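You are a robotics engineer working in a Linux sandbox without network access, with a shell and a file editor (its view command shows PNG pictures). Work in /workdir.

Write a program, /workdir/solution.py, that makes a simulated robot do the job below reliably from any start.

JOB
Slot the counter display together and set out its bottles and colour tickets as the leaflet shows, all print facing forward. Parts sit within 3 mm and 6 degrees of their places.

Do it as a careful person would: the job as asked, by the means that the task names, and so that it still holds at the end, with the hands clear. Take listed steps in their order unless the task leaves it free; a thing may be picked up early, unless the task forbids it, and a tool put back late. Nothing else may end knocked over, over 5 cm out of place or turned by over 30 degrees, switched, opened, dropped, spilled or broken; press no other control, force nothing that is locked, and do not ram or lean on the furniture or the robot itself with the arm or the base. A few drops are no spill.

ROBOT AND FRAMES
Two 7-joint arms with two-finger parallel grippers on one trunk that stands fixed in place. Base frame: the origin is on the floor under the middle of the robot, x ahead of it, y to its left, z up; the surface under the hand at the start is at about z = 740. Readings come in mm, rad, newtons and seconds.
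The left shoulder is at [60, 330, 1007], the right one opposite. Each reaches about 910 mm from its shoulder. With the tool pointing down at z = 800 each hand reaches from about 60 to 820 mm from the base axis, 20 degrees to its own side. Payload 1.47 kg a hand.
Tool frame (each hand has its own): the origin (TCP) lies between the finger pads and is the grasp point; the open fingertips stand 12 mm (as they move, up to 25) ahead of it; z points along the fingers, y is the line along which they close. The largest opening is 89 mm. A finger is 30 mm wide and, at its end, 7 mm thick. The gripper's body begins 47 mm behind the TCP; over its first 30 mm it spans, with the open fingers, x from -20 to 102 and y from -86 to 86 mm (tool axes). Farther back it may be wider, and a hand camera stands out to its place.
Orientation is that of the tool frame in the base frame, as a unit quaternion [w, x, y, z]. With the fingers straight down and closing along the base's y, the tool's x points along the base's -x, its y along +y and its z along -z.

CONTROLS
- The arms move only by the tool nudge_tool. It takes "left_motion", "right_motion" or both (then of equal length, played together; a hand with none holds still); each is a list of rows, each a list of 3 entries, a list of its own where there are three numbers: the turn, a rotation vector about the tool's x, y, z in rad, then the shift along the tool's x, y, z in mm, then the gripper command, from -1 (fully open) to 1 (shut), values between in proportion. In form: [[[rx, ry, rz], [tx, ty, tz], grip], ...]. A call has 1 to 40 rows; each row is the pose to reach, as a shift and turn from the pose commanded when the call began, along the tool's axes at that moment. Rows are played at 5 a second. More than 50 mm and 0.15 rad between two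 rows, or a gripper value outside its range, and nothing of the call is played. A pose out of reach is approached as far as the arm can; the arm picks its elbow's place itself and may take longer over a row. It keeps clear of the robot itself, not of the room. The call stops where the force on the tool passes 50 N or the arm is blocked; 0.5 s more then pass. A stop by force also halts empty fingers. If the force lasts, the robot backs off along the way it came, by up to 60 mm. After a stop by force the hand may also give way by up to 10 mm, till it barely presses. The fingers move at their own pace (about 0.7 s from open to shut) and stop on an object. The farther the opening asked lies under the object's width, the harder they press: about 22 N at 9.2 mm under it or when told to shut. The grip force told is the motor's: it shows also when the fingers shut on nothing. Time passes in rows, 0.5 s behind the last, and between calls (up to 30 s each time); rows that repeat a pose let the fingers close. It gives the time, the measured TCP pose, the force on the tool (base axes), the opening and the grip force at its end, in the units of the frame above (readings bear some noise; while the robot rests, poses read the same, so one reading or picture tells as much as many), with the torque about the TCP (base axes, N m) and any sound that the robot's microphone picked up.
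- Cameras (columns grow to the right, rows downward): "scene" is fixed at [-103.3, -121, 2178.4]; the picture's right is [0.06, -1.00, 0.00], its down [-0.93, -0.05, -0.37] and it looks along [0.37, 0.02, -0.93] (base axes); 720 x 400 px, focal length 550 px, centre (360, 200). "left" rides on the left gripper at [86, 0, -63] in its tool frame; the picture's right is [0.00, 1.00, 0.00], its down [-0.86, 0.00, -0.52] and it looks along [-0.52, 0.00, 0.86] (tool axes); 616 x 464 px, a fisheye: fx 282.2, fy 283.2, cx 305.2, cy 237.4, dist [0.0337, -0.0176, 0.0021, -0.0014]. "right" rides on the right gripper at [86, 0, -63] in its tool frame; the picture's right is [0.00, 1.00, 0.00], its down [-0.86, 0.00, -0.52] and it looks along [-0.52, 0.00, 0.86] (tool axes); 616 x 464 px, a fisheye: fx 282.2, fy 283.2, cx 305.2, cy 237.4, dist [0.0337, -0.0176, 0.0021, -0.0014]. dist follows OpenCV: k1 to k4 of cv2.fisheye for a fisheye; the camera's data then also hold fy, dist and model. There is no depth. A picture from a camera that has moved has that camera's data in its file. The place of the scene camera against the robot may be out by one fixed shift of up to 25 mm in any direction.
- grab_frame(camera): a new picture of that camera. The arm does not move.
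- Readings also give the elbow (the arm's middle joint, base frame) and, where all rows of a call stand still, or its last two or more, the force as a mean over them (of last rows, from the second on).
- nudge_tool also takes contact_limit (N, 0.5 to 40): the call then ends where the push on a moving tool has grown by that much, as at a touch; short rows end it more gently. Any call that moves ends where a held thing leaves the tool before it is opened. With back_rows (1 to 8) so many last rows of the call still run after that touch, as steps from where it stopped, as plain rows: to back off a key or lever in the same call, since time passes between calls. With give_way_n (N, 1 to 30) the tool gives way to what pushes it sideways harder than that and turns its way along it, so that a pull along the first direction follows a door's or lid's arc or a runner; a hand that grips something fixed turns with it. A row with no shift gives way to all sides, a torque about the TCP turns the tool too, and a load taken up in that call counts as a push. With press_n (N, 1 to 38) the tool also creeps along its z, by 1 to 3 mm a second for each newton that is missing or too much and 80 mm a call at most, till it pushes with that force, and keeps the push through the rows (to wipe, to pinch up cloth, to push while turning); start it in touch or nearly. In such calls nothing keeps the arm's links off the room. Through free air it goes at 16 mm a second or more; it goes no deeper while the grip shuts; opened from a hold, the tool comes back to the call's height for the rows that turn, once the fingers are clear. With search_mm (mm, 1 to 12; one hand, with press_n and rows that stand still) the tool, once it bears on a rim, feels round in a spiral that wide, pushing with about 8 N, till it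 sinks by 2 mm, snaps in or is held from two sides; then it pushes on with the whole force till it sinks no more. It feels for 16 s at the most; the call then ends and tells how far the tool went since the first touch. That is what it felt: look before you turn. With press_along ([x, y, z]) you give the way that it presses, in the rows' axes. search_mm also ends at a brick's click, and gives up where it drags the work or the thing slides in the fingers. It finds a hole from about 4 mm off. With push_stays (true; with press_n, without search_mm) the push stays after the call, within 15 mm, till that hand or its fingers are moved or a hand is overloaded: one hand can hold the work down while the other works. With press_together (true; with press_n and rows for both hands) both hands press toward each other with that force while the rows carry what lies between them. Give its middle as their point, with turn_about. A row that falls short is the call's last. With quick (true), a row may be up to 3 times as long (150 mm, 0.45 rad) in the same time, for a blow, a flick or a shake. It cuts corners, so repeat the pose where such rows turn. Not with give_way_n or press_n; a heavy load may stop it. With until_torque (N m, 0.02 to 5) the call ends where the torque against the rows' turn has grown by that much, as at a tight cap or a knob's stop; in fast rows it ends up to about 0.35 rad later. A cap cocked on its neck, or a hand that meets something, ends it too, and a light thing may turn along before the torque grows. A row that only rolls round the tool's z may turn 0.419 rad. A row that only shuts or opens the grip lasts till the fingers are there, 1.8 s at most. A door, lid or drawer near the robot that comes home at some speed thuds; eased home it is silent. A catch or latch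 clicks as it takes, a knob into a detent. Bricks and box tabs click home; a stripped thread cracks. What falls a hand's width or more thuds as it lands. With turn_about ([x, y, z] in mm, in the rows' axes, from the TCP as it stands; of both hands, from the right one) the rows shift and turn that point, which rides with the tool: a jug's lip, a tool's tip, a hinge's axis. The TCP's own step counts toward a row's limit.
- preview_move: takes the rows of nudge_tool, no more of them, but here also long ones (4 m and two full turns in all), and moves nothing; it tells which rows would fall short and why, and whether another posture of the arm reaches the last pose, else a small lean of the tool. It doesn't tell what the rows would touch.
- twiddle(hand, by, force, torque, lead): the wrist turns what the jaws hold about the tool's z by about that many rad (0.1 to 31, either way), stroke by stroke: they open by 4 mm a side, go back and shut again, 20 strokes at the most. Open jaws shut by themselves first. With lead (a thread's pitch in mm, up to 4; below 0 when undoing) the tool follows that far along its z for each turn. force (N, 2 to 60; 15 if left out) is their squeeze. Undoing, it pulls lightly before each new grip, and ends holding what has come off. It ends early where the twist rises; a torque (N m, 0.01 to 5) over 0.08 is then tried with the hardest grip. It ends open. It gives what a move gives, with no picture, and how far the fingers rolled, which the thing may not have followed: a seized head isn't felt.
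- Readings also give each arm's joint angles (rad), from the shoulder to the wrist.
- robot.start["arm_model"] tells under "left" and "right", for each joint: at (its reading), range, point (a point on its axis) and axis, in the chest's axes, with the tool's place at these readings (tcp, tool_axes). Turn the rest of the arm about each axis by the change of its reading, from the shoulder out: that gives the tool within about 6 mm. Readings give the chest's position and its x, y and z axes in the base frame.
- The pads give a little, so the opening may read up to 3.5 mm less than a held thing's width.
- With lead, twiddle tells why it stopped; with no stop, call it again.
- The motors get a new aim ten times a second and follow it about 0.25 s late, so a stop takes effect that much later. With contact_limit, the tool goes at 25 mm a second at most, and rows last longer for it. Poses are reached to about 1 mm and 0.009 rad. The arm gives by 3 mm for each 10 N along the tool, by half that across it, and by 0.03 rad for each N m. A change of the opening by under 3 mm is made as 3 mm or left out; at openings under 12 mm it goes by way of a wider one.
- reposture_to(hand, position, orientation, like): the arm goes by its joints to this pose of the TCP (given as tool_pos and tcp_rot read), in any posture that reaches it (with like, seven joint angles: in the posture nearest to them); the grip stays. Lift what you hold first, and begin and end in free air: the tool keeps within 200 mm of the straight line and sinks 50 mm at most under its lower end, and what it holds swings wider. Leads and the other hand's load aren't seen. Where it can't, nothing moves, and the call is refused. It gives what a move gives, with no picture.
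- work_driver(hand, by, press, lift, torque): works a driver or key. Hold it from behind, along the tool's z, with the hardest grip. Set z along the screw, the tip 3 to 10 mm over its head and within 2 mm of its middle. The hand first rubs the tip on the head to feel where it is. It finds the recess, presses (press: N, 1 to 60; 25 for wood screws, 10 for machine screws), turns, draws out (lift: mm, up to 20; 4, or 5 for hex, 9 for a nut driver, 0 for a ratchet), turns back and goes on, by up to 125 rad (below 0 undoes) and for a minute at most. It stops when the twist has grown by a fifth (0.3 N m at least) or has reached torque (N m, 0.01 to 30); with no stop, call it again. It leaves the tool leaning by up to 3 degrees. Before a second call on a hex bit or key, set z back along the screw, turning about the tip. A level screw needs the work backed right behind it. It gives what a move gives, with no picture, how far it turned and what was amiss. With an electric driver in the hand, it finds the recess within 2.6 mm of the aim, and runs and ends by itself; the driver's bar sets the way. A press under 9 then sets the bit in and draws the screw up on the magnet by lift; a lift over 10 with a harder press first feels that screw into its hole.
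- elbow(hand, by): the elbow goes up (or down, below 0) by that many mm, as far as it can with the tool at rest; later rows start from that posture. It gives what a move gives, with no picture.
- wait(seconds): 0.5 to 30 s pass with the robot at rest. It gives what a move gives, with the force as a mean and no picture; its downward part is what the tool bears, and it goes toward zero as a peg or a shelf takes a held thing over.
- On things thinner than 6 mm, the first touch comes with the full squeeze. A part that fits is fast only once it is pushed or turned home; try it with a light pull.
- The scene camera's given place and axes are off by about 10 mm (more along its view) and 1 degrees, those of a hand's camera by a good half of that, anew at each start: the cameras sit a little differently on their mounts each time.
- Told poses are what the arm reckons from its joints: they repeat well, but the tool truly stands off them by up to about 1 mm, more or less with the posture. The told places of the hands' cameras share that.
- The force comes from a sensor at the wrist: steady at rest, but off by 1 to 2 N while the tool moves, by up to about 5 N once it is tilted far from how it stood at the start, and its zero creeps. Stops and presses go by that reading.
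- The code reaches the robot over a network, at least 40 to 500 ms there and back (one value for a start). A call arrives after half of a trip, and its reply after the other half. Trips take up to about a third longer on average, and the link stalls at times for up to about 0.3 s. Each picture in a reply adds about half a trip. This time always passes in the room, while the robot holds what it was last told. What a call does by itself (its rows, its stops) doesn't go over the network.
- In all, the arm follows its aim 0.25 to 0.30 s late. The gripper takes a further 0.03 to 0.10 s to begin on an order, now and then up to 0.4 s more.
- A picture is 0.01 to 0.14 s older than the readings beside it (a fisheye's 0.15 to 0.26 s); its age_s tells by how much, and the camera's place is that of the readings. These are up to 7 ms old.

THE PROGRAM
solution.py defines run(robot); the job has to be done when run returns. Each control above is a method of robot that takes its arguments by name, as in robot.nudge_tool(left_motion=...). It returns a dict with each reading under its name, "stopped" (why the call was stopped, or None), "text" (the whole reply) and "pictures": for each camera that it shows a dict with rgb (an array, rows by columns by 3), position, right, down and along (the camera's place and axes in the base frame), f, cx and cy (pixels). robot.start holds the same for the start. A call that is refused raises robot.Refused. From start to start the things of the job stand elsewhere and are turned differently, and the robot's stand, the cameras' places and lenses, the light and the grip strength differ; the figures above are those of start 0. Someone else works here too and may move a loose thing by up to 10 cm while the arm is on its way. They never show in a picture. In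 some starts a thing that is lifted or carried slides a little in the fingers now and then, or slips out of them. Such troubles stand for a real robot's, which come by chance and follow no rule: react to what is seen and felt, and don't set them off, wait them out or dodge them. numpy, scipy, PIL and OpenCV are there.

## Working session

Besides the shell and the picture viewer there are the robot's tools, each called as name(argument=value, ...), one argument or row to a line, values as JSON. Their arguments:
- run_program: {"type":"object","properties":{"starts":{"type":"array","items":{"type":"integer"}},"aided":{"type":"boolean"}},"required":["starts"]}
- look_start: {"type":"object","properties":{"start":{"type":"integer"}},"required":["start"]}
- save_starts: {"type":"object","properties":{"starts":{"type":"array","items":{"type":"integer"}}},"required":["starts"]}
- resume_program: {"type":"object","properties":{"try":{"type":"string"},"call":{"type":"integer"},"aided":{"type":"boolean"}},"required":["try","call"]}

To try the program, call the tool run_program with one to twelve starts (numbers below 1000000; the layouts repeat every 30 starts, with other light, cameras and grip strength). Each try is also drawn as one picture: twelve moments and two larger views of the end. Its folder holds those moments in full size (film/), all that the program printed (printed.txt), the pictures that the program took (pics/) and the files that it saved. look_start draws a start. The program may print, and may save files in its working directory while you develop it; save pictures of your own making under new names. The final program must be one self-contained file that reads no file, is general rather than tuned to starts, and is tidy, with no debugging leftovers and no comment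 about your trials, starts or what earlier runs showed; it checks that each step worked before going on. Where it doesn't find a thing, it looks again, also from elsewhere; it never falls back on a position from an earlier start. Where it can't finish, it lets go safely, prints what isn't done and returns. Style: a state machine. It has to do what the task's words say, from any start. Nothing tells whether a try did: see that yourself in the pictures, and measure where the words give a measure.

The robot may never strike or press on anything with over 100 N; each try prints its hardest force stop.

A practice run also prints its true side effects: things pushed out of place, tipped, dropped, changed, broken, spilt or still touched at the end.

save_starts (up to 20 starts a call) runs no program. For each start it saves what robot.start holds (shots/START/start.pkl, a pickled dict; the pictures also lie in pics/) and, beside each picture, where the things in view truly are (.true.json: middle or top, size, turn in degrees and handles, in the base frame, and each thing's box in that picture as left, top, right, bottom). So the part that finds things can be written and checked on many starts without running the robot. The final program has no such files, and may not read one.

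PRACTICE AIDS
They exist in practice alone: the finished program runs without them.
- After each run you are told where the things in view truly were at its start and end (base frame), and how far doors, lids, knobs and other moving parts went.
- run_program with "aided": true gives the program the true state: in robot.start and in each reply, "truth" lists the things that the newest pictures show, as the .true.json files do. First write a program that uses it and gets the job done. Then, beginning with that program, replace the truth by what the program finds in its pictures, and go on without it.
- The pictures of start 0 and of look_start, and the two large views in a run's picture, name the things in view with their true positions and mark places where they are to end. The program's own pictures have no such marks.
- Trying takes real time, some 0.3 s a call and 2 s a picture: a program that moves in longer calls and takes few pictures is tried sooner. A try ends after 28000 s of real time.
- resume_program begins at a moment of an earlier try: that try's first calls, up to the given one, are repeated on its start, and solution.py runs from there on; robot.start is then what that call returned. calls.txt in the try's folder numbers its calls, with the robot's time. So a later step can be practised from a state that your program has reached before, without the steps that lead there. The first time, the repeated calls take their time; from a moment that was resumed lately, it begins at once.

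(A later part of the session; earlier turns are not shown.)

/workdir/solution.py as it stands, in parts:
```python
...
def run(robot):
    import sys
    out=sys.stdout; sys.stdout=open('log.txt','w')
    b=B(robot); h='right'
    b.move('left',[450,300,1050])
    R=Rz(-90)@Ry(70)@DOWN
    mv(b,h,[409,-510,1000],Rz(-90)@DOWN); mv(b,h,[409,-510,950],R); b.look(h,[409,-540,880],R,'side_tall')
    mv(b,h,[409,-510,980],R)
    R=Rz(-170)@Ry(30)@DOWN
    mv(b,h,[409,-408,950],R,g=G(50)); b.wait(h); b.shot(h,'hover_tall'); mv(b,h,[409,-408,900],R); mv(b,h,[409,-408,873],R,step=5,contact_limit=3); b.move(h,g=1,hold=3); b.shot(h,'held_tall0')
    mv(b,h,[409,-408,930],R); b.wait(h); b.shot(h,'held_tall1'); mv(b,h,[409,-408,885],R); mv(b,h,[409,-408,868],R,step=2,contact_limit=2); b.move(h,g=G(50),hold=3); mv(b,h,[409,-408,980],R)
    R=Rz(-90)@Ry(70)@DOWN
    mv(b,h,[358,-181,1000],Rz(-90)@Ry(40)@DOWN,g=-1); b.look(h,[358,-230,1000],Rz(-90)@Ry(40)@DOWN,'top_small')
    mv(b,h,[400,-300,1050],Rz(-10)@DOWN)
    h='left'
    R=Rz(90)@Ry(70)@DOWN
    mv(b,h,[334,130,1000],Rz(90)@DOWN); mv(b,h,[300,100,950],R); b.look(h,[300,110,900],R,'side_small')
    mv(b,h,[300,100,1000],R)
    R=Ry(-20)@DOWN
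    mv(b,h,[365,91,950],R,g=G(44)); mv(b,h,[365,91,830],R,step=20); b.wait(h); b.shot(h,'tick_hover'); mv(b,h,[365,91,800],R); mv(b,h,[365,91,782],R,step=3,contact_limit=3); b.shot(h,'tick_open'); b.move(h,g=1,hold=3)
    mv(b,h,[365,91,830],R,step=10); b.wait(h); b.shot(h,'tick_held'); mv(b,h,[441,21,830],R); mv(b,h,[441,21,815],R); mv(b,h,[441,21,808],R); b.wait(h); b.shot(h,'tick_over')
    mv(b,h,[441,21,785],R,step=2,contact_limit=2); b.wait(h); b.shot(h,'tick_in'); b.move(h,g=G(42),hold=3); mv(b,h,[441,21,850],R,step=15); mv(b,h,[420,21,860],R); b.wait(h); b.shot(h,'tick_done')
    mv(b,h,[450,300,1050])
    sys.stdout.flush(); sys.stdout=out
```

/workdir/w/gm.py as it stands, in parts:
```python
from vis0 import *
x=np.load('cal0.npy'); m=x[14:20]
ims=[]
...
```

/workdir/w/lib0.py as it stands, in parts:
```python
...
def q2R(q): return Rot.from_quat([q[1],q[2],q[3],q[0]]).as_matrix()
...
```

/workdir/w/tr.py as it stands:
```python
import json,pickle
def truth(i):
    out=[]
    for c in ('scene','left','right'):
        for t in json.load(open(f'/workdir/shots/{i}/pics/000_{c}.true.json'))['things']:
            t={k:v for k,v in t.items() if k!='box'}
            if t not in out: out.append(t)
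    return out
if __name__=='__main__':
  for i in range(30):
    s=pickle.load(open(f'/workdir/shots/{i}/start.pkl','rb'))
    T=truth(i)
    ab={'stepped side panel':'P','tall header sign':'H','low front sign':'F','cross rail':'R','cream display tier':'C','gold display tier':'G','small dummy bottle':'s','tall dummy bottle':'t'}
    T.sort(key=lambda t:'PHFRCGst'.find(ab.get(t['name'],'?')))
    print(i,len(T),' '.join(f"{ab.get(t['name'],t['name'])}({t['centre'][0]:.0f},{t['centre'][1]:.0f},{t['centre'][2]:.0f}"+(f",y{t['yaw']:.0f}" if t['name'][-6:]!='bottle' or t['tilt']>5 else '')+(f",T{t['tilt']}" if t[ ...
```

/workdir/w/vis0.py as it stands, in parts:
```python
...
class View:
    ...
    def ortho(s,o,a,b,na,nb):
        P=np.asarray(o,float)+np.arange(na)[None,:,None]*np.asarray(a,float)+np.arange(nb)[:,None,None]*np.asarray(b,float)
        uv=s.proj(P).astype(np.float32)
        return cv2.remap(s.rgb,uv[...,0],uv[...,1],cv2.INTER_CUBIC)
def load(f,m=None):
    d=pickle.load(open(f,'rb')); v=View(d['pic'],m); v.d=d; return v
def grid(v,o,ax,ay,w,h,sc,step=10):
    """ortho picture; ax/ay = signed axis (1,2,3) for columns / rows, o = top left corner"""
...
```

View /workdir/w/a.png

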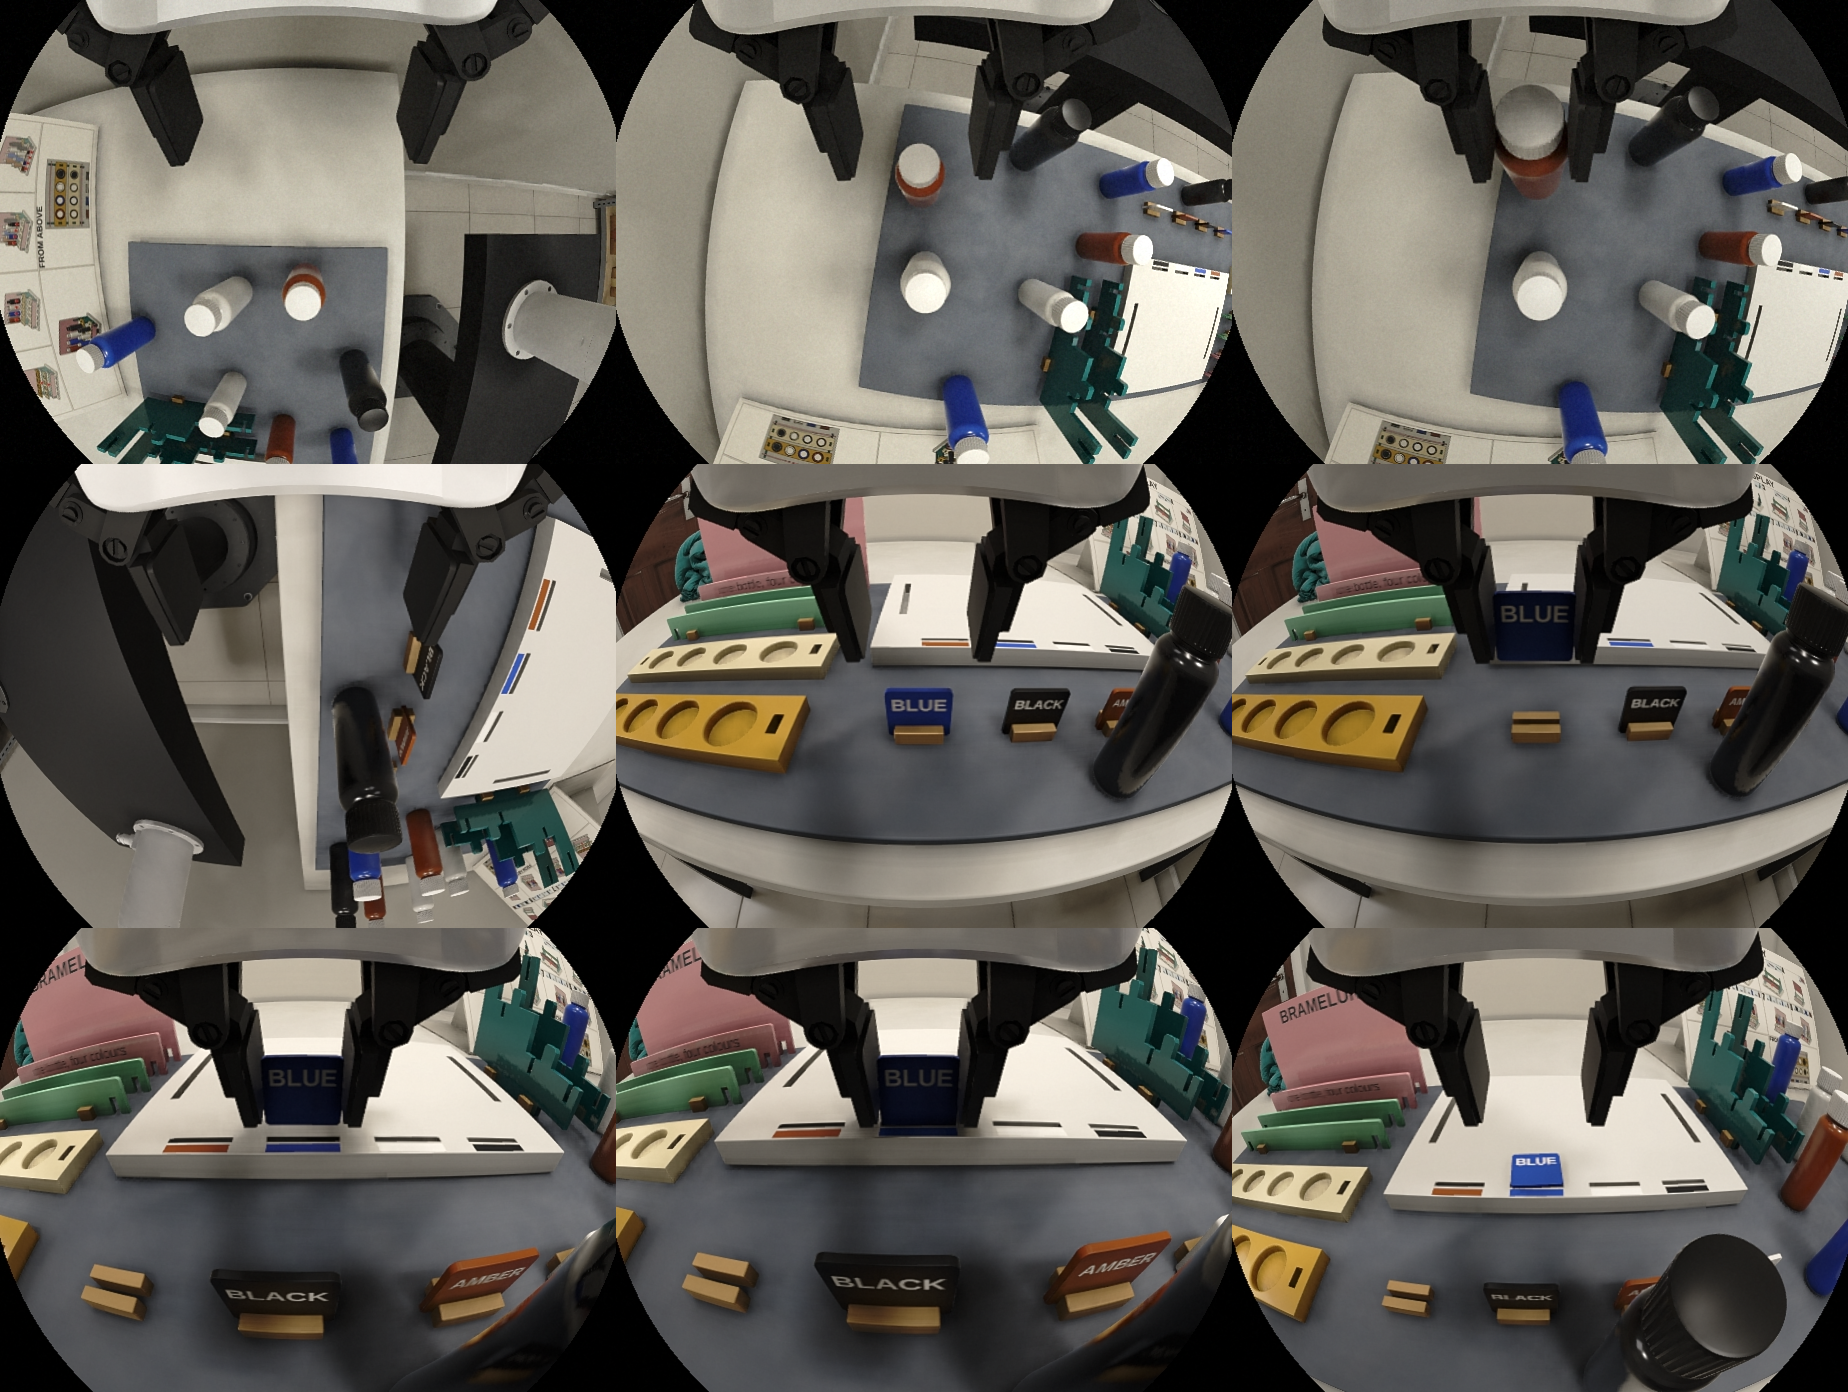

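```bash
cd /workdir/w; D=../runs/010_start0; cut -c1-330 $D/log.txt | sed -n '1,8p;21,28p'; python - <<'E'
from vis0 import *
x=np.load('cal0.npy')
for n in ('side_tall','side_small'):
    v=load(f'../runs/010_start0/{n}.pkl'); print(v.p,v.R[:,2],v.d['last']['right_joint angles'],v.d['last']['left_joint angles'])
v=load('../runs/010_start0/tick_hover.pkl',x[14:20]); print(v.p)
c=np.array([334,-17,0]); n=c-v.p; n[2]=0; n/=np.linalg.norm(n); t=np.array([n[1],-n[0],0])
im=np.ascontiguousarray(v.ortho(c+[0,0,865]-t*30,t/6,[0,0,-1/6],360,780)[...,::-1]); im=cv2.convertScaleAbs(im,alpha=2)
for z in range(740,865,10): cv2.line(im,(0,(865-z)*6),(40,(865-z)*6),(0,0,255)); cv2.putText(im,str(z),(0,(865-z)*6),0,.4,(0,255,255))
a=grid(v,[370.5,120,790],-2,-3,60,52,15,5)
v=load('../runs/010_start0/tick_over.pkl',x[14:20]); b=cv2.convertScaleAbs(grid(v,[446.5,50,815],-2,-3,60,52,15,5),alpha=1.3)
cv2.imwrite('a.png',cv2.resize(np.hstack([im,a,b]),None,fx=.8,fy=.8))
E
```

```text
1.7 left [ 450.  300. 1050.] err [-0.2  0.2  0. ] rot [-2 -2 -2] None F [0.0, 0.0, 0.1] T [0.01, 0.01, 0.01] op 88.8 0.1 j7 -3.063
4.8 right [ 409. -510. 1000.] err [-0.4 -0.4  0. ] rot [-1  1  3] None F [0.3, 0.2, -0.1] T [-0.01, 0.04, 0.0] op 88.8 0.1 j7 -1.599
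6.5 right [ 409.  -506.6  980.4] err [0. 0. 0.] rot [0 0 0] stopped in row 6 (right hand): the arm was blocked; the commanded pose is now the measured one F [-0.3, -0.4, 0.0] T [0.06, -0.04, -0.02] op 88.8 0.0 j7 -1.805
7.4 right [ 409.8 -504.   977.5] err [0. 0. 0.] rot [0 0 0] stopped in row 2 (right hand): the arm was blocked; the commanded pose is now the measured one F [-0.1, -0.1, 0.4] T [-0.01, -0.02, -0.01] op 88.8 0.0 j7 -1.81
8.6 right [ 409.8 -504.   977.5] err [ 0.3 -0.2 -0.1] rot [2 1 2] None F [-0.3, -0.4, 0.3] T [0.03, -0.04, -0.03] op 88.8 0.0 j7 -1.812
10.1 right [ 412.1 -499.9  979.7] err [0. 0. 0.] rot [0 0 0] stopped in row 2 (right hand): the arm was blocked; the commanded pose is now the measured one F [0.1, -0.4, 0.3] T [0.02, 0.0, 0.0] op 88.8 0.1 j7 -1.817
13.0 right [ 409. -408.  950.] err [-1.1 -0.3 -1. ] rot [1 0 0] None F [-0.5, 0.2, 0.0] T [-0.02, -0.06, -0.01] op 49.9 0.0 j7 -0.391
14.2 right [ 409. -408.  950.] err [-1.  -0.7 -1.1] rot [2 0 2] None F [-0.6, 0.3, 0.4] T [-0.04, -0.05, -0.02] op 49.9 0.1 j7 -0.396
37.4 right [ 400. -300. 1050.] err [-0.5  0.2  0.8] rot [ 0 -4 -2] None F [0.1, -0.1, -0.5] T [0.03, 0.01, 0.0] op 88.8 0.1 j7 -2.34
40.5 left [ 334.  130. 1000.] err [-0.9 -0.1 -0.1] rot [ 4 -1  3] None F [0.0, 0.3, 0.0] T [-0.04, 0.02, 0.01] op 88.8 0.0 j7 -1.187
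43.0 left [300. 100. 950.] err [1.  0.3 0.2] rot [-5  5 -7] None F [0.1, 0.6, 0.4] T [0.02, 0.0, 0.0] op 88.8 0.0 j7 -2.347
44.5 left [300.   80.2 797.6] err [ 0.2 -0.9  0.3] rot [-5  5 -7] None F [0.1, 0.4, 0.3] T [0.02, 0.0, 0.01] op 88.8 0.0 j7 -2.995
45.6 left [300.   80.2 797.6] err [ 0.2 -0.8  0.3] rot [-3  5 -5] None F [-0.1, 0.5, 0.1] T [-0.02, -0.01, 0.04] op 88.8 0.1 j7 -2.991
47.6 left [ 300.  100. 1000.] err [-1.1  0.9  0.5] rot [ 1 -3  4] None F [0.2, 0.4, 0.6] T [0.05, 0.0, 0.0] op 88.8 0.1 j7 -2.131
51.3 left [365.  91. 950.] err [ 0.1 -0.8 -0.4] rot [ 0 -1 -2] None F [-0.2, 0.4, -0.2] T [-0.05, -0.03, -0.01] op 44.0 0.0 j7 -2.386
53.2 left [365.  91. 830.] err [ 0.1 -0.3  0.3] rot [-2 -1 -2] None F [0.6, 0.2, 0.3] T [-0.04, 0.1, 0.0] op 44.0 0.0 j7 -2.054
[ 408.8 -459.8 1074.3] [ 0.00166902 -0.03203643 -0.99948531] [1.002, -0.737, -1.4, 2.056, -0.239, 1.419, -1.812] [0.096, -0.297, -0.016, 2.107, -0.005, 1.332, -3.06]
[300.7 109.4 900.5] [-0.00923439 -0.62819209 -0.77800348] [1.232, -0.787, -0.796, 2.215, -0.532, 1.541, -2.339] [0.403, 0.222, -0.209, 2.796, 1.716, 1.248, -2.991]
[263.15330107  88.44214537 866.52298381]
```

View /workdir/w/a.png

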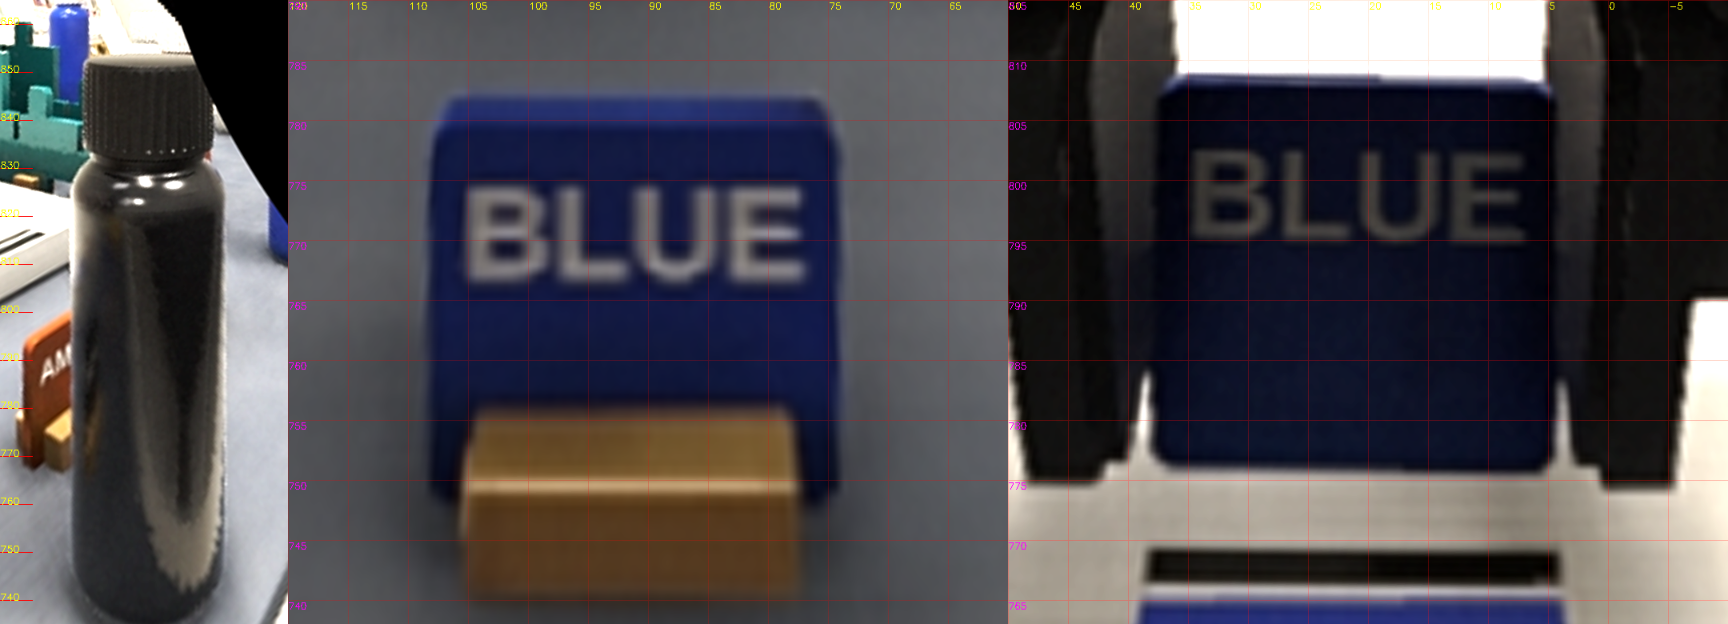

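```bash
cd /workdir/w; python - <<'E'
from vis0 import *
x=np.load('cal0.npy')
v=load('../runs/010_start0/side_tall.pkl',x[20:26]); print(v.d['last']['right_elbow'],v.d['pose'])
a=grid(v,[1000,100,740],-2,-1,1000,900,.8,50)
b=grid(v,[600,-100,0],-2,-1,1000,900,.8,50)
cv2.imwrite('a.png',np.hstack([a,b]))
ims=[]
for i in (0,8,9,19,21,25):
    s=pickle.load(open(f'../shots/{i}/start.pkl','rb')); ims.append(cv2.resize(s['pictures']['scene']['rgb'][...,::-1],None,fx=.85,fy=.85))
cv2.imwrite('b.png',np.vstack([np.hstack(ims[:3]),np.hstack(ims[3:])]))
E
```

```text
[0.8, -517.9, 1230.0] (array([ 410.1, -504.2,  977.4]), array([[-1.80893392e-02,  9.99794905e-01, -9.10619796e-03],
       [ 8.72296129e-01,  2.02323271e-02,  4.88559226e-01],
       [ 4.88643265e-01,  8.94412324e-04, -8.72483215e-01]]))
```

View /workdir/w/a.png

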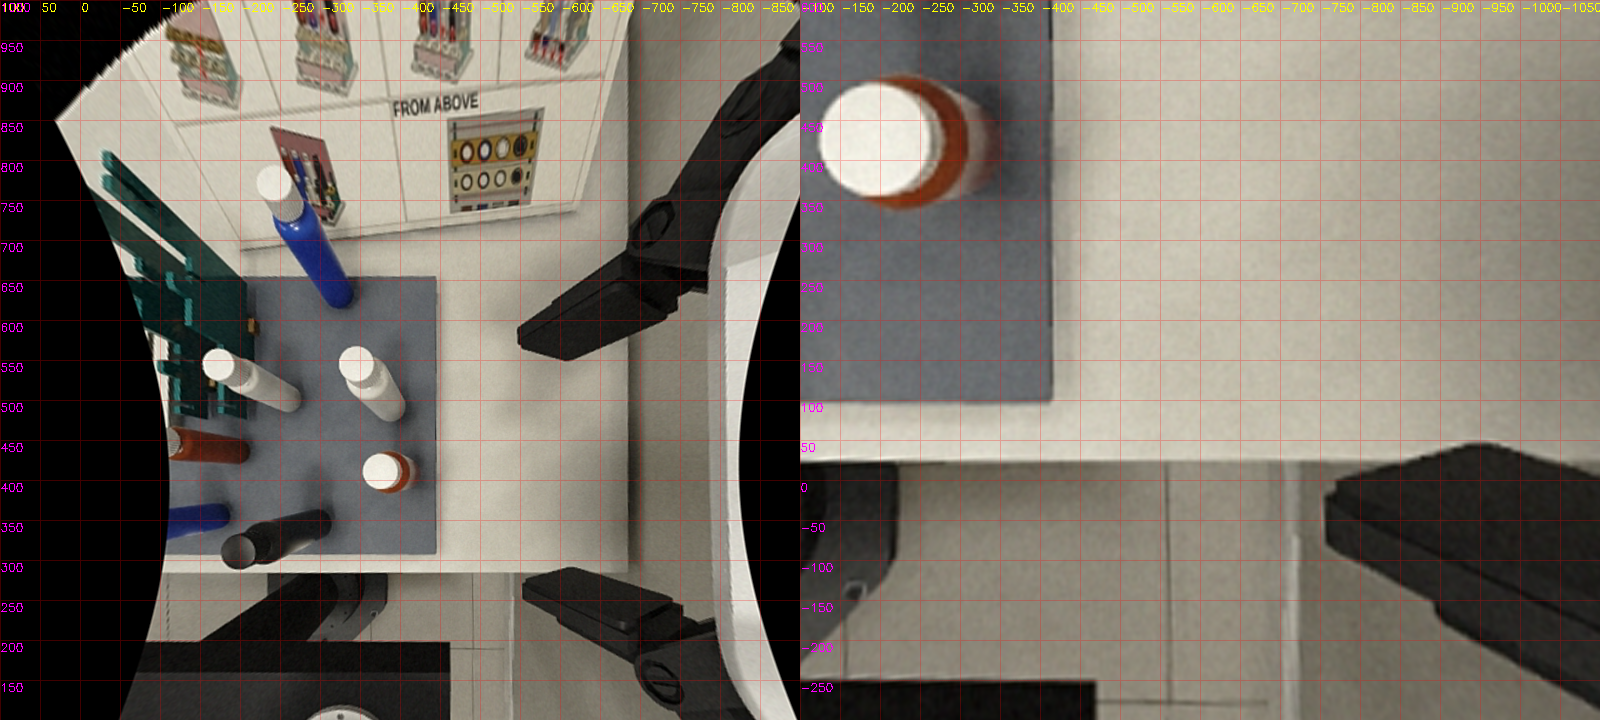

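View /workdir/w/b.png

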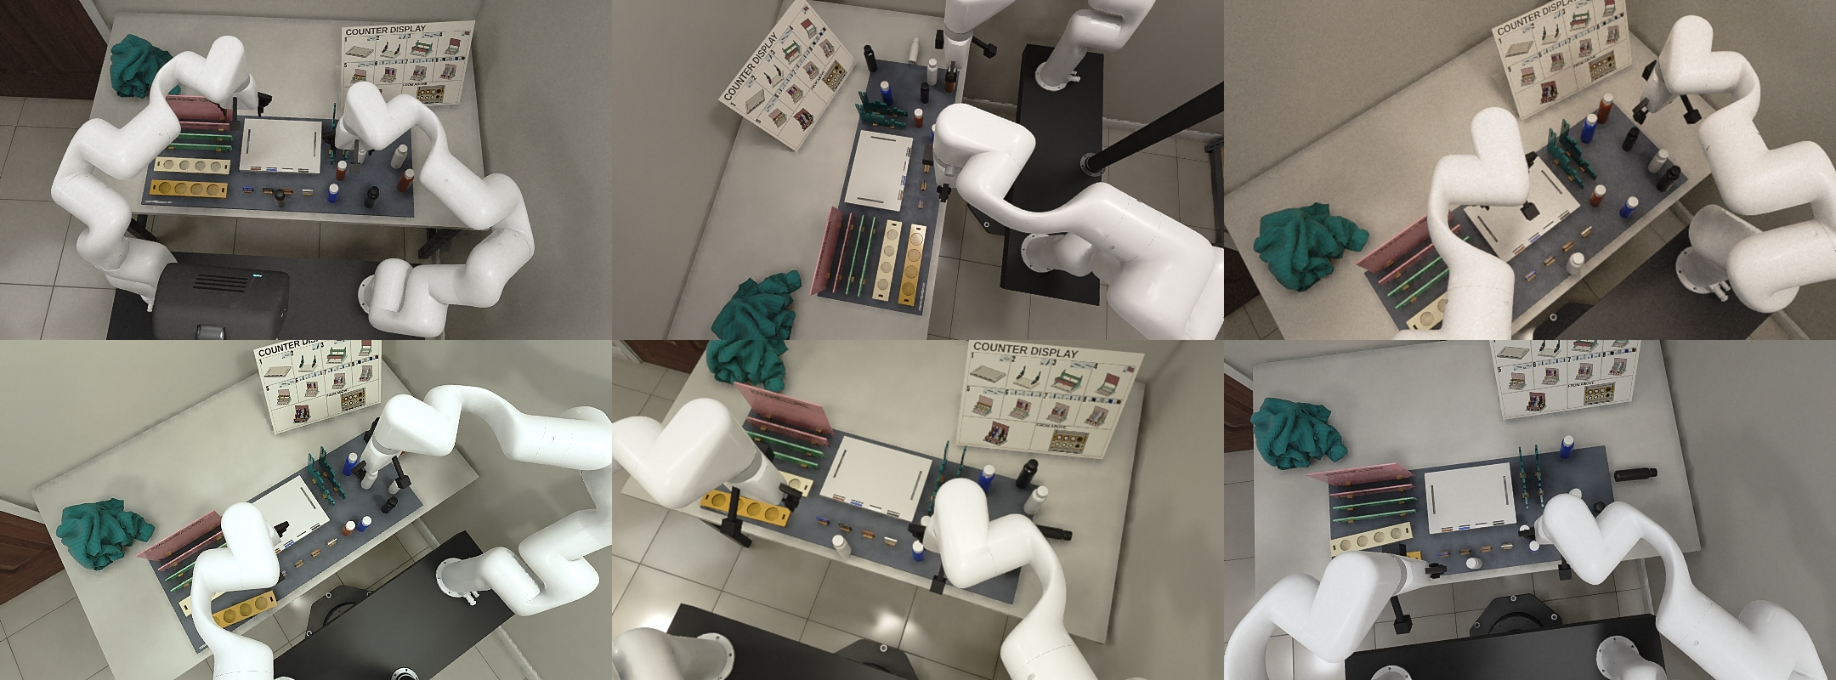

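```bash
cd /workdir/w; python - <<'E'
from vis0 import *
from tr import truth
ims=[]
for i in (3,8,11,1,21,25,9,2):
    s=pickle.load(open(f'../shots/{i}/start.pkl','rb')); v=View(s['pictures']['right'])
    P=[t['centre'] for t in truth(i) if 'panel' in t['name']]; by=max(p[1] for p in P)+170; bx=P[0][0]-20
    print(i,bx,by,s['right_elbow'],s['right_tool_pos'])
    a=grid(v,[500,-400,0],-2,-1,500,500,.9,50); b=grid(v,[bx+150,by-400,740],-2,-1,500,450,.9,50)
    ims.append(np.vstack([a,b]))
cv2.imwrite('a.png',cv2.resize(np.vstack([np.hstack(ims[:4]),np.hstack(ims[4:])]),None,fx=.85,fy=.85,interpolation=cv2.INTER_AREA))
E
```

```text
3 632.0 145.0 [83.1, -316.0, 1302.8] [452.1, -100.1, 1044.3]
8 632.0 145.0 [94.8, -389.9, 1297.0] [439.9, -143.2, 1004.7]
11 532.0 145.0 [37.1, -410.0, 1293.1] [365.8, -139.7, 1079.0]
1 682.0 95.0 [87.0, -405.1, 1293.8] [477.8, -238.2, 1008.3]
21 632.0 95.0 [94.0, -401.8, 1294.0] [435.7, -154.9, 989.4]
25 582.0 45.0 [84.0, -441.1, 1281.9] [424.6, -184.1, 1011.2]
9 482.0 -55.0 [60.8, -204.1, 1276.9] [429.2, -418.1, 1001.9]
2 682.0 -5.0 [61.0, -484.0, 1262.1] [401.0, -230.5, 1058.9]
```

View /workdir/w/a.png

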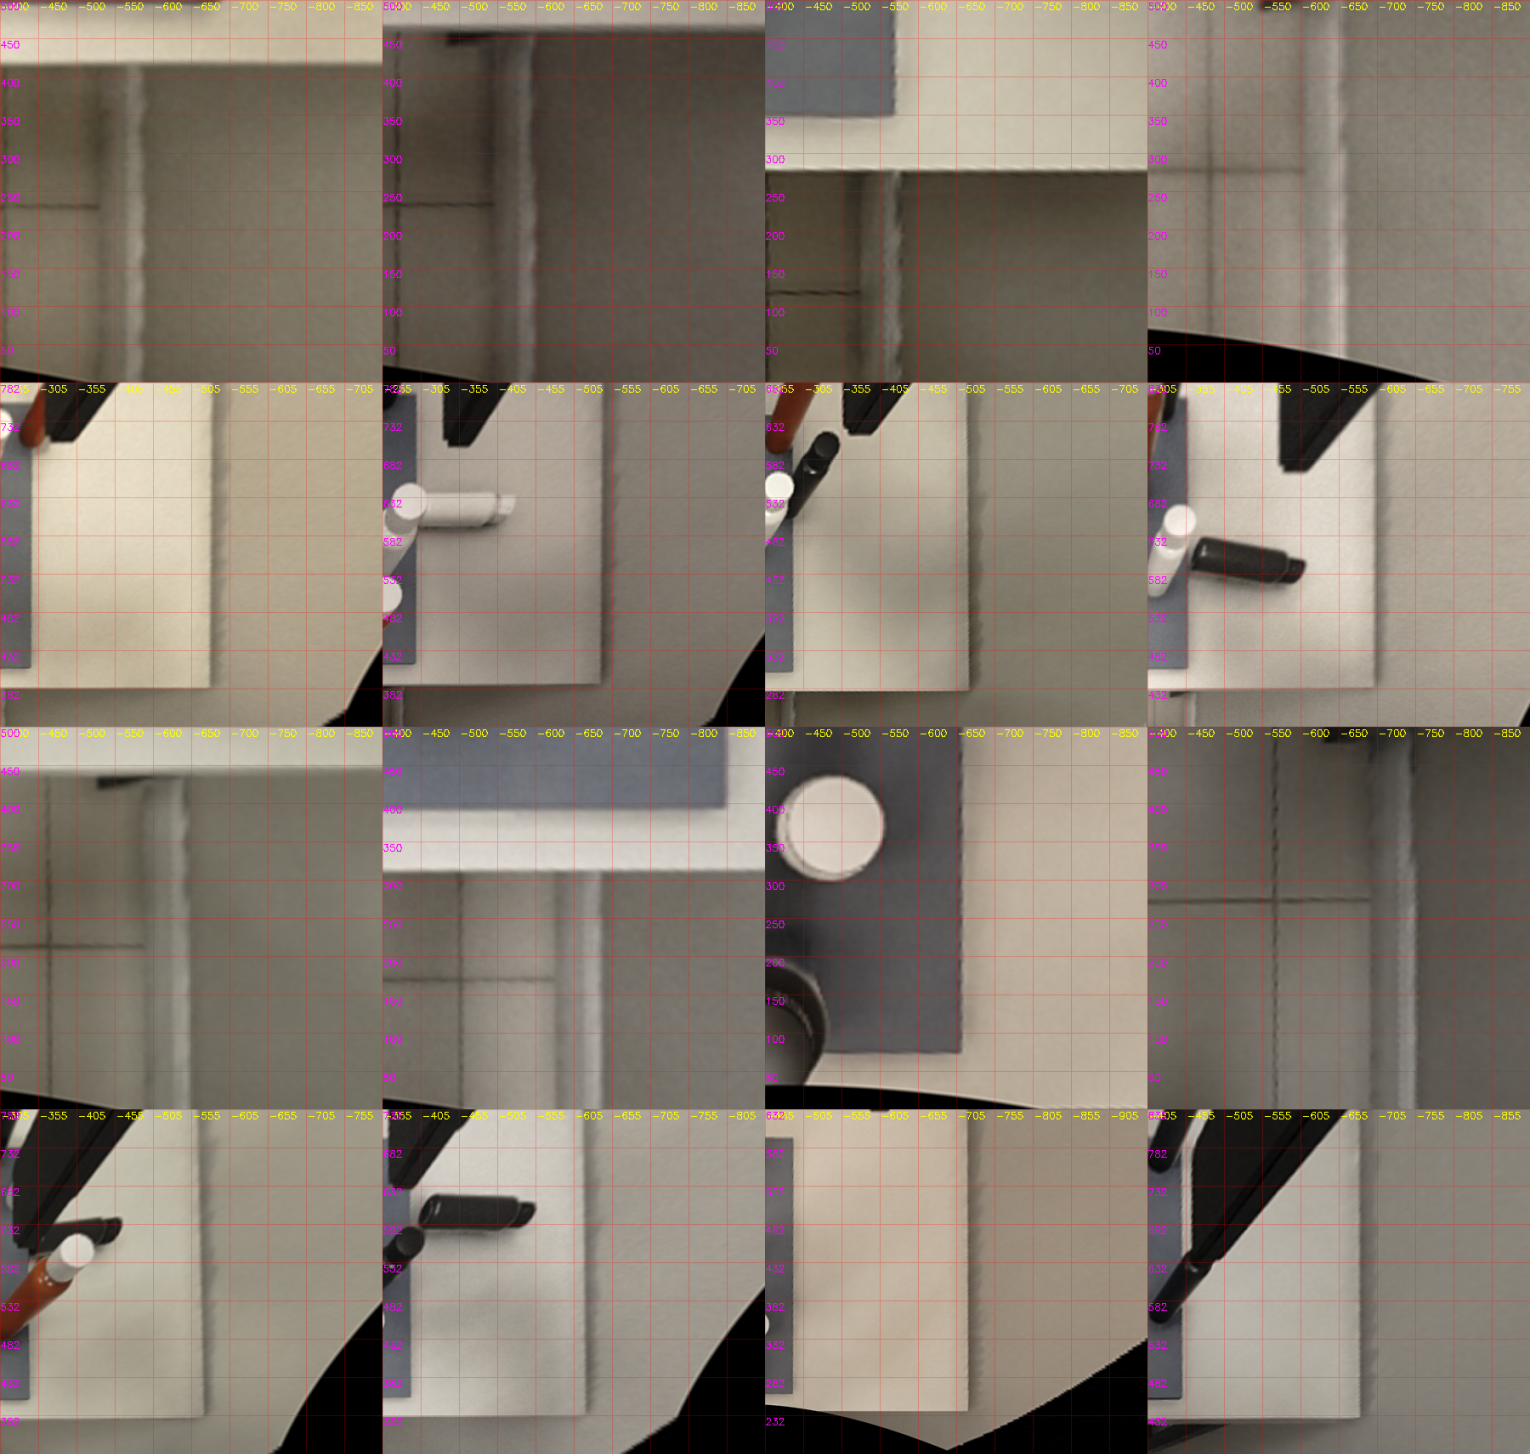

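```bash
cd /workdir
head -c 600 runs/010_start0/calls.txt; cd w; python - <<'E'
import glob,pickle,numpy as np
from lib0 import q2R
seen=set()
for f in sorted(glob.glob('../runs/0*/*.pkl')):
    d=pickle.load(open(f,'rb'))
    if 'last' not in d: continue
    L=d['last']
    for h,sy in(('right',-330),):
        p=np.array(L[h+'_tool_pos']);R=q2R(L[h+'_tcp_rot']);e=np.array(L[h+'_elbow']);S=np.array([60,sy,1007])
        k=(h,)+tuple((p/10).round())
        if k in seen: continue
        seen.add(k)
        a=p-247*R[:,2]-S; a/=np.linalg.norm(a); up=np.array([0,0,1])-a[2]*a; up/=np.linalg.norm(up)
        sw=np.degrees(np.arctan2((e-S)@np.cross(a,up),(e-S)@up))
        print(f[8:11],round(L['clock']),h[0],p.round(),'yaw',round(np.degrees(np.arctan2(-R[0,1],R[1,1]))),'tilt',round(np.degrees(np.arccos(-R[2,2]))),'elbow',e.round(),'sw',round(sw),np.round(L[h+'_joint angles'],2))
E
```

```text
1 1.7 s nudge_tool
2 4.8 s nudge_tool
3 6.5 s nudge_tool
4 7.4 s nudge_tool
5 8.6 s wait
6 8.7 s grab_frame
7 10.1 s nudge_tool
8 13.0 s nudge_tool
9 14.2 s wait
10 14.3 s grab_frame
11 15.7 s nudge_tool
12 17.6 s nudge_tool
13 19.5 s nudge_tool
14 19.7 s grab_frame
15 20.8 s nudge_tool
16 22.0 s wait
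17 22.1 s grab_frame
18 23.3 s nudge_tool
19 25.9 s nudge_tool
20 27.6 s nudge_tool
21 28.9 s nudge_tool
22 31.8 s nudge_tool
23 33.1 s nudge_tool
24 34.3 s wait
25 34.4 s grab_frame
26 37.4 s nudge_tool
27 40.5 s nudge_tool
28 43.0 s nudge_tool
29 44.5 s nudge_tool
30 45.6 s wait
31 45.8 s grab_004 23 r [ 400. -400. 1100.] yaw 0 tilt 0 elbow [  15. -526. 1226.] sw 52 [ 1.15 -0.85 -0.82  2.03 -0.6   1.74 -2.72]
004 66 r [526.  19. 937.] yaw 0 tilt 0 elbow [ 137. -149. 1231.] sw -31 [ 1.39  0.61 -0.98  1.58  0.53  1.24 -2.82]
004 69 r [550.  20. 867.] yaw 0 tilt 25 elbow [ 270. -153. 1121.] sw -30 [ 0.82  1.04 -0.67  0.87  0.71  1.8  -2.83]
004 73 r [567.  13. 886.] yaw -45 tilt 15 elbow [ 204. -140. 1185.] sw -36 [ 1.1   0.81 -0.9   1.38  0.86  1.41 -2.26]
004 77 r [520.  14. 917.] yaw -90 tilt 0 elbow [ 116. -117. 1207.] sw -43 [ 1.54  0.76 -1.21  1.63  0.74  1.28 -1.38]
004 79 r [550. -86. 832.] yaw -90 tilt 10 elbow [ 141.  -96. 1172.] sw -49 [ 1.44  0.9  -1.18  1.75  0.72  1.16 -1.52]
004 86 r [535.   5. 916.] yaw -170 tilt 0 elbow [ 120.  -88. 1169.] sw -57 [ 1.54  0.95 -1.39  1.57  0.94  1.42 -0.1 ]
005 14 r [ 450. -150. 1099.] yaw 0 tilt 0 elbow [ 101. -390. 1296.] sw 18 [ 1.55 -0.3  -0.94  1.83 -0.25  1.5  -2.5 ]
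006 12 r [ 549. -118.  864.] yaw 0 tilt 0 elbow [ 173. -228. 1263.] sw -12 [ 0.92  0.38 -0.56  1.93  0.25  0.91 -2.91]
006 74 r [ 549. -116.  950.] yaw 0 tilt 0 elbow [ 156. -256. 1279.] sw -8 [ 0.87  0.26 -0.51  1.8   0.14  1.12 -2.83]
007 237 r [ 399. -299. 1050.] yaw 0 tilt 0 elbow [ -13. -407. 1285.] sw 15 [ 0.61 -0.52 -0.41  2.24 -0.2   1.39 -2.85]
007 278 r [477. -82. 962.] yaw 10 tilt 15 elbow [  83. -323. 1304.] sw 2 [ 0.79 -0.1  -0.21  2.24 -0.18  0.76 -2.62]
007 204 r [482. -81. 980.] yaw 10 tilt 25 elbow [  63. -339. 1305.] sw 2 [ 0.75 -0.19 -0.16  2.35 -0.35  0.6  -2.48]
008 234 r [ 433. -103.  979.] yaw 10 tilt 25 elbow [  24. -378. 1299.] sw 3 [ 0.78 -0.38 -0.17  2.52 -0.41  0.63 -2.42]
010 20 r [ 408. -409.  872.] yaw -170 tilt 30 elbow [ -41. -383. 1282.] sw 17 [ 0.21 -0.52 -0.62  2.98 -0.11  0.15 -0.49]
010 22 r [ 409. -408.  930.] yaw -170 tilt 30 elbow [ -93. -371. 1259.] sw 19 [ 0.11 -0.71 -0.49  2.91 -0.13  0.42 -0.42]
010 14 r [ 408. -409.  949.] yaw -170 tilt 30 elbow [-104. -370. 1252.] sw 20 [ 0.1  -0.76 -0.47  2.88 -0.14  0.5  -0.4 ]
010 9 r [ 410. -504.  977.] yaw -89 tilt 29 elbow [ 1.00e+00 -5.18e+02  1.23e+03] sw 46 [ 1.   -0.74 -1.4   2.06 -0.24  1.42 -1.81]
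010 34 r [ 358. -255.  896.] yaw -90 tilt 40 elbow [ -24. -518. 1222.] sw 43 [ 0.92 -0.83 -1.14  2.77 -0.05  0.83 -1.58]
```

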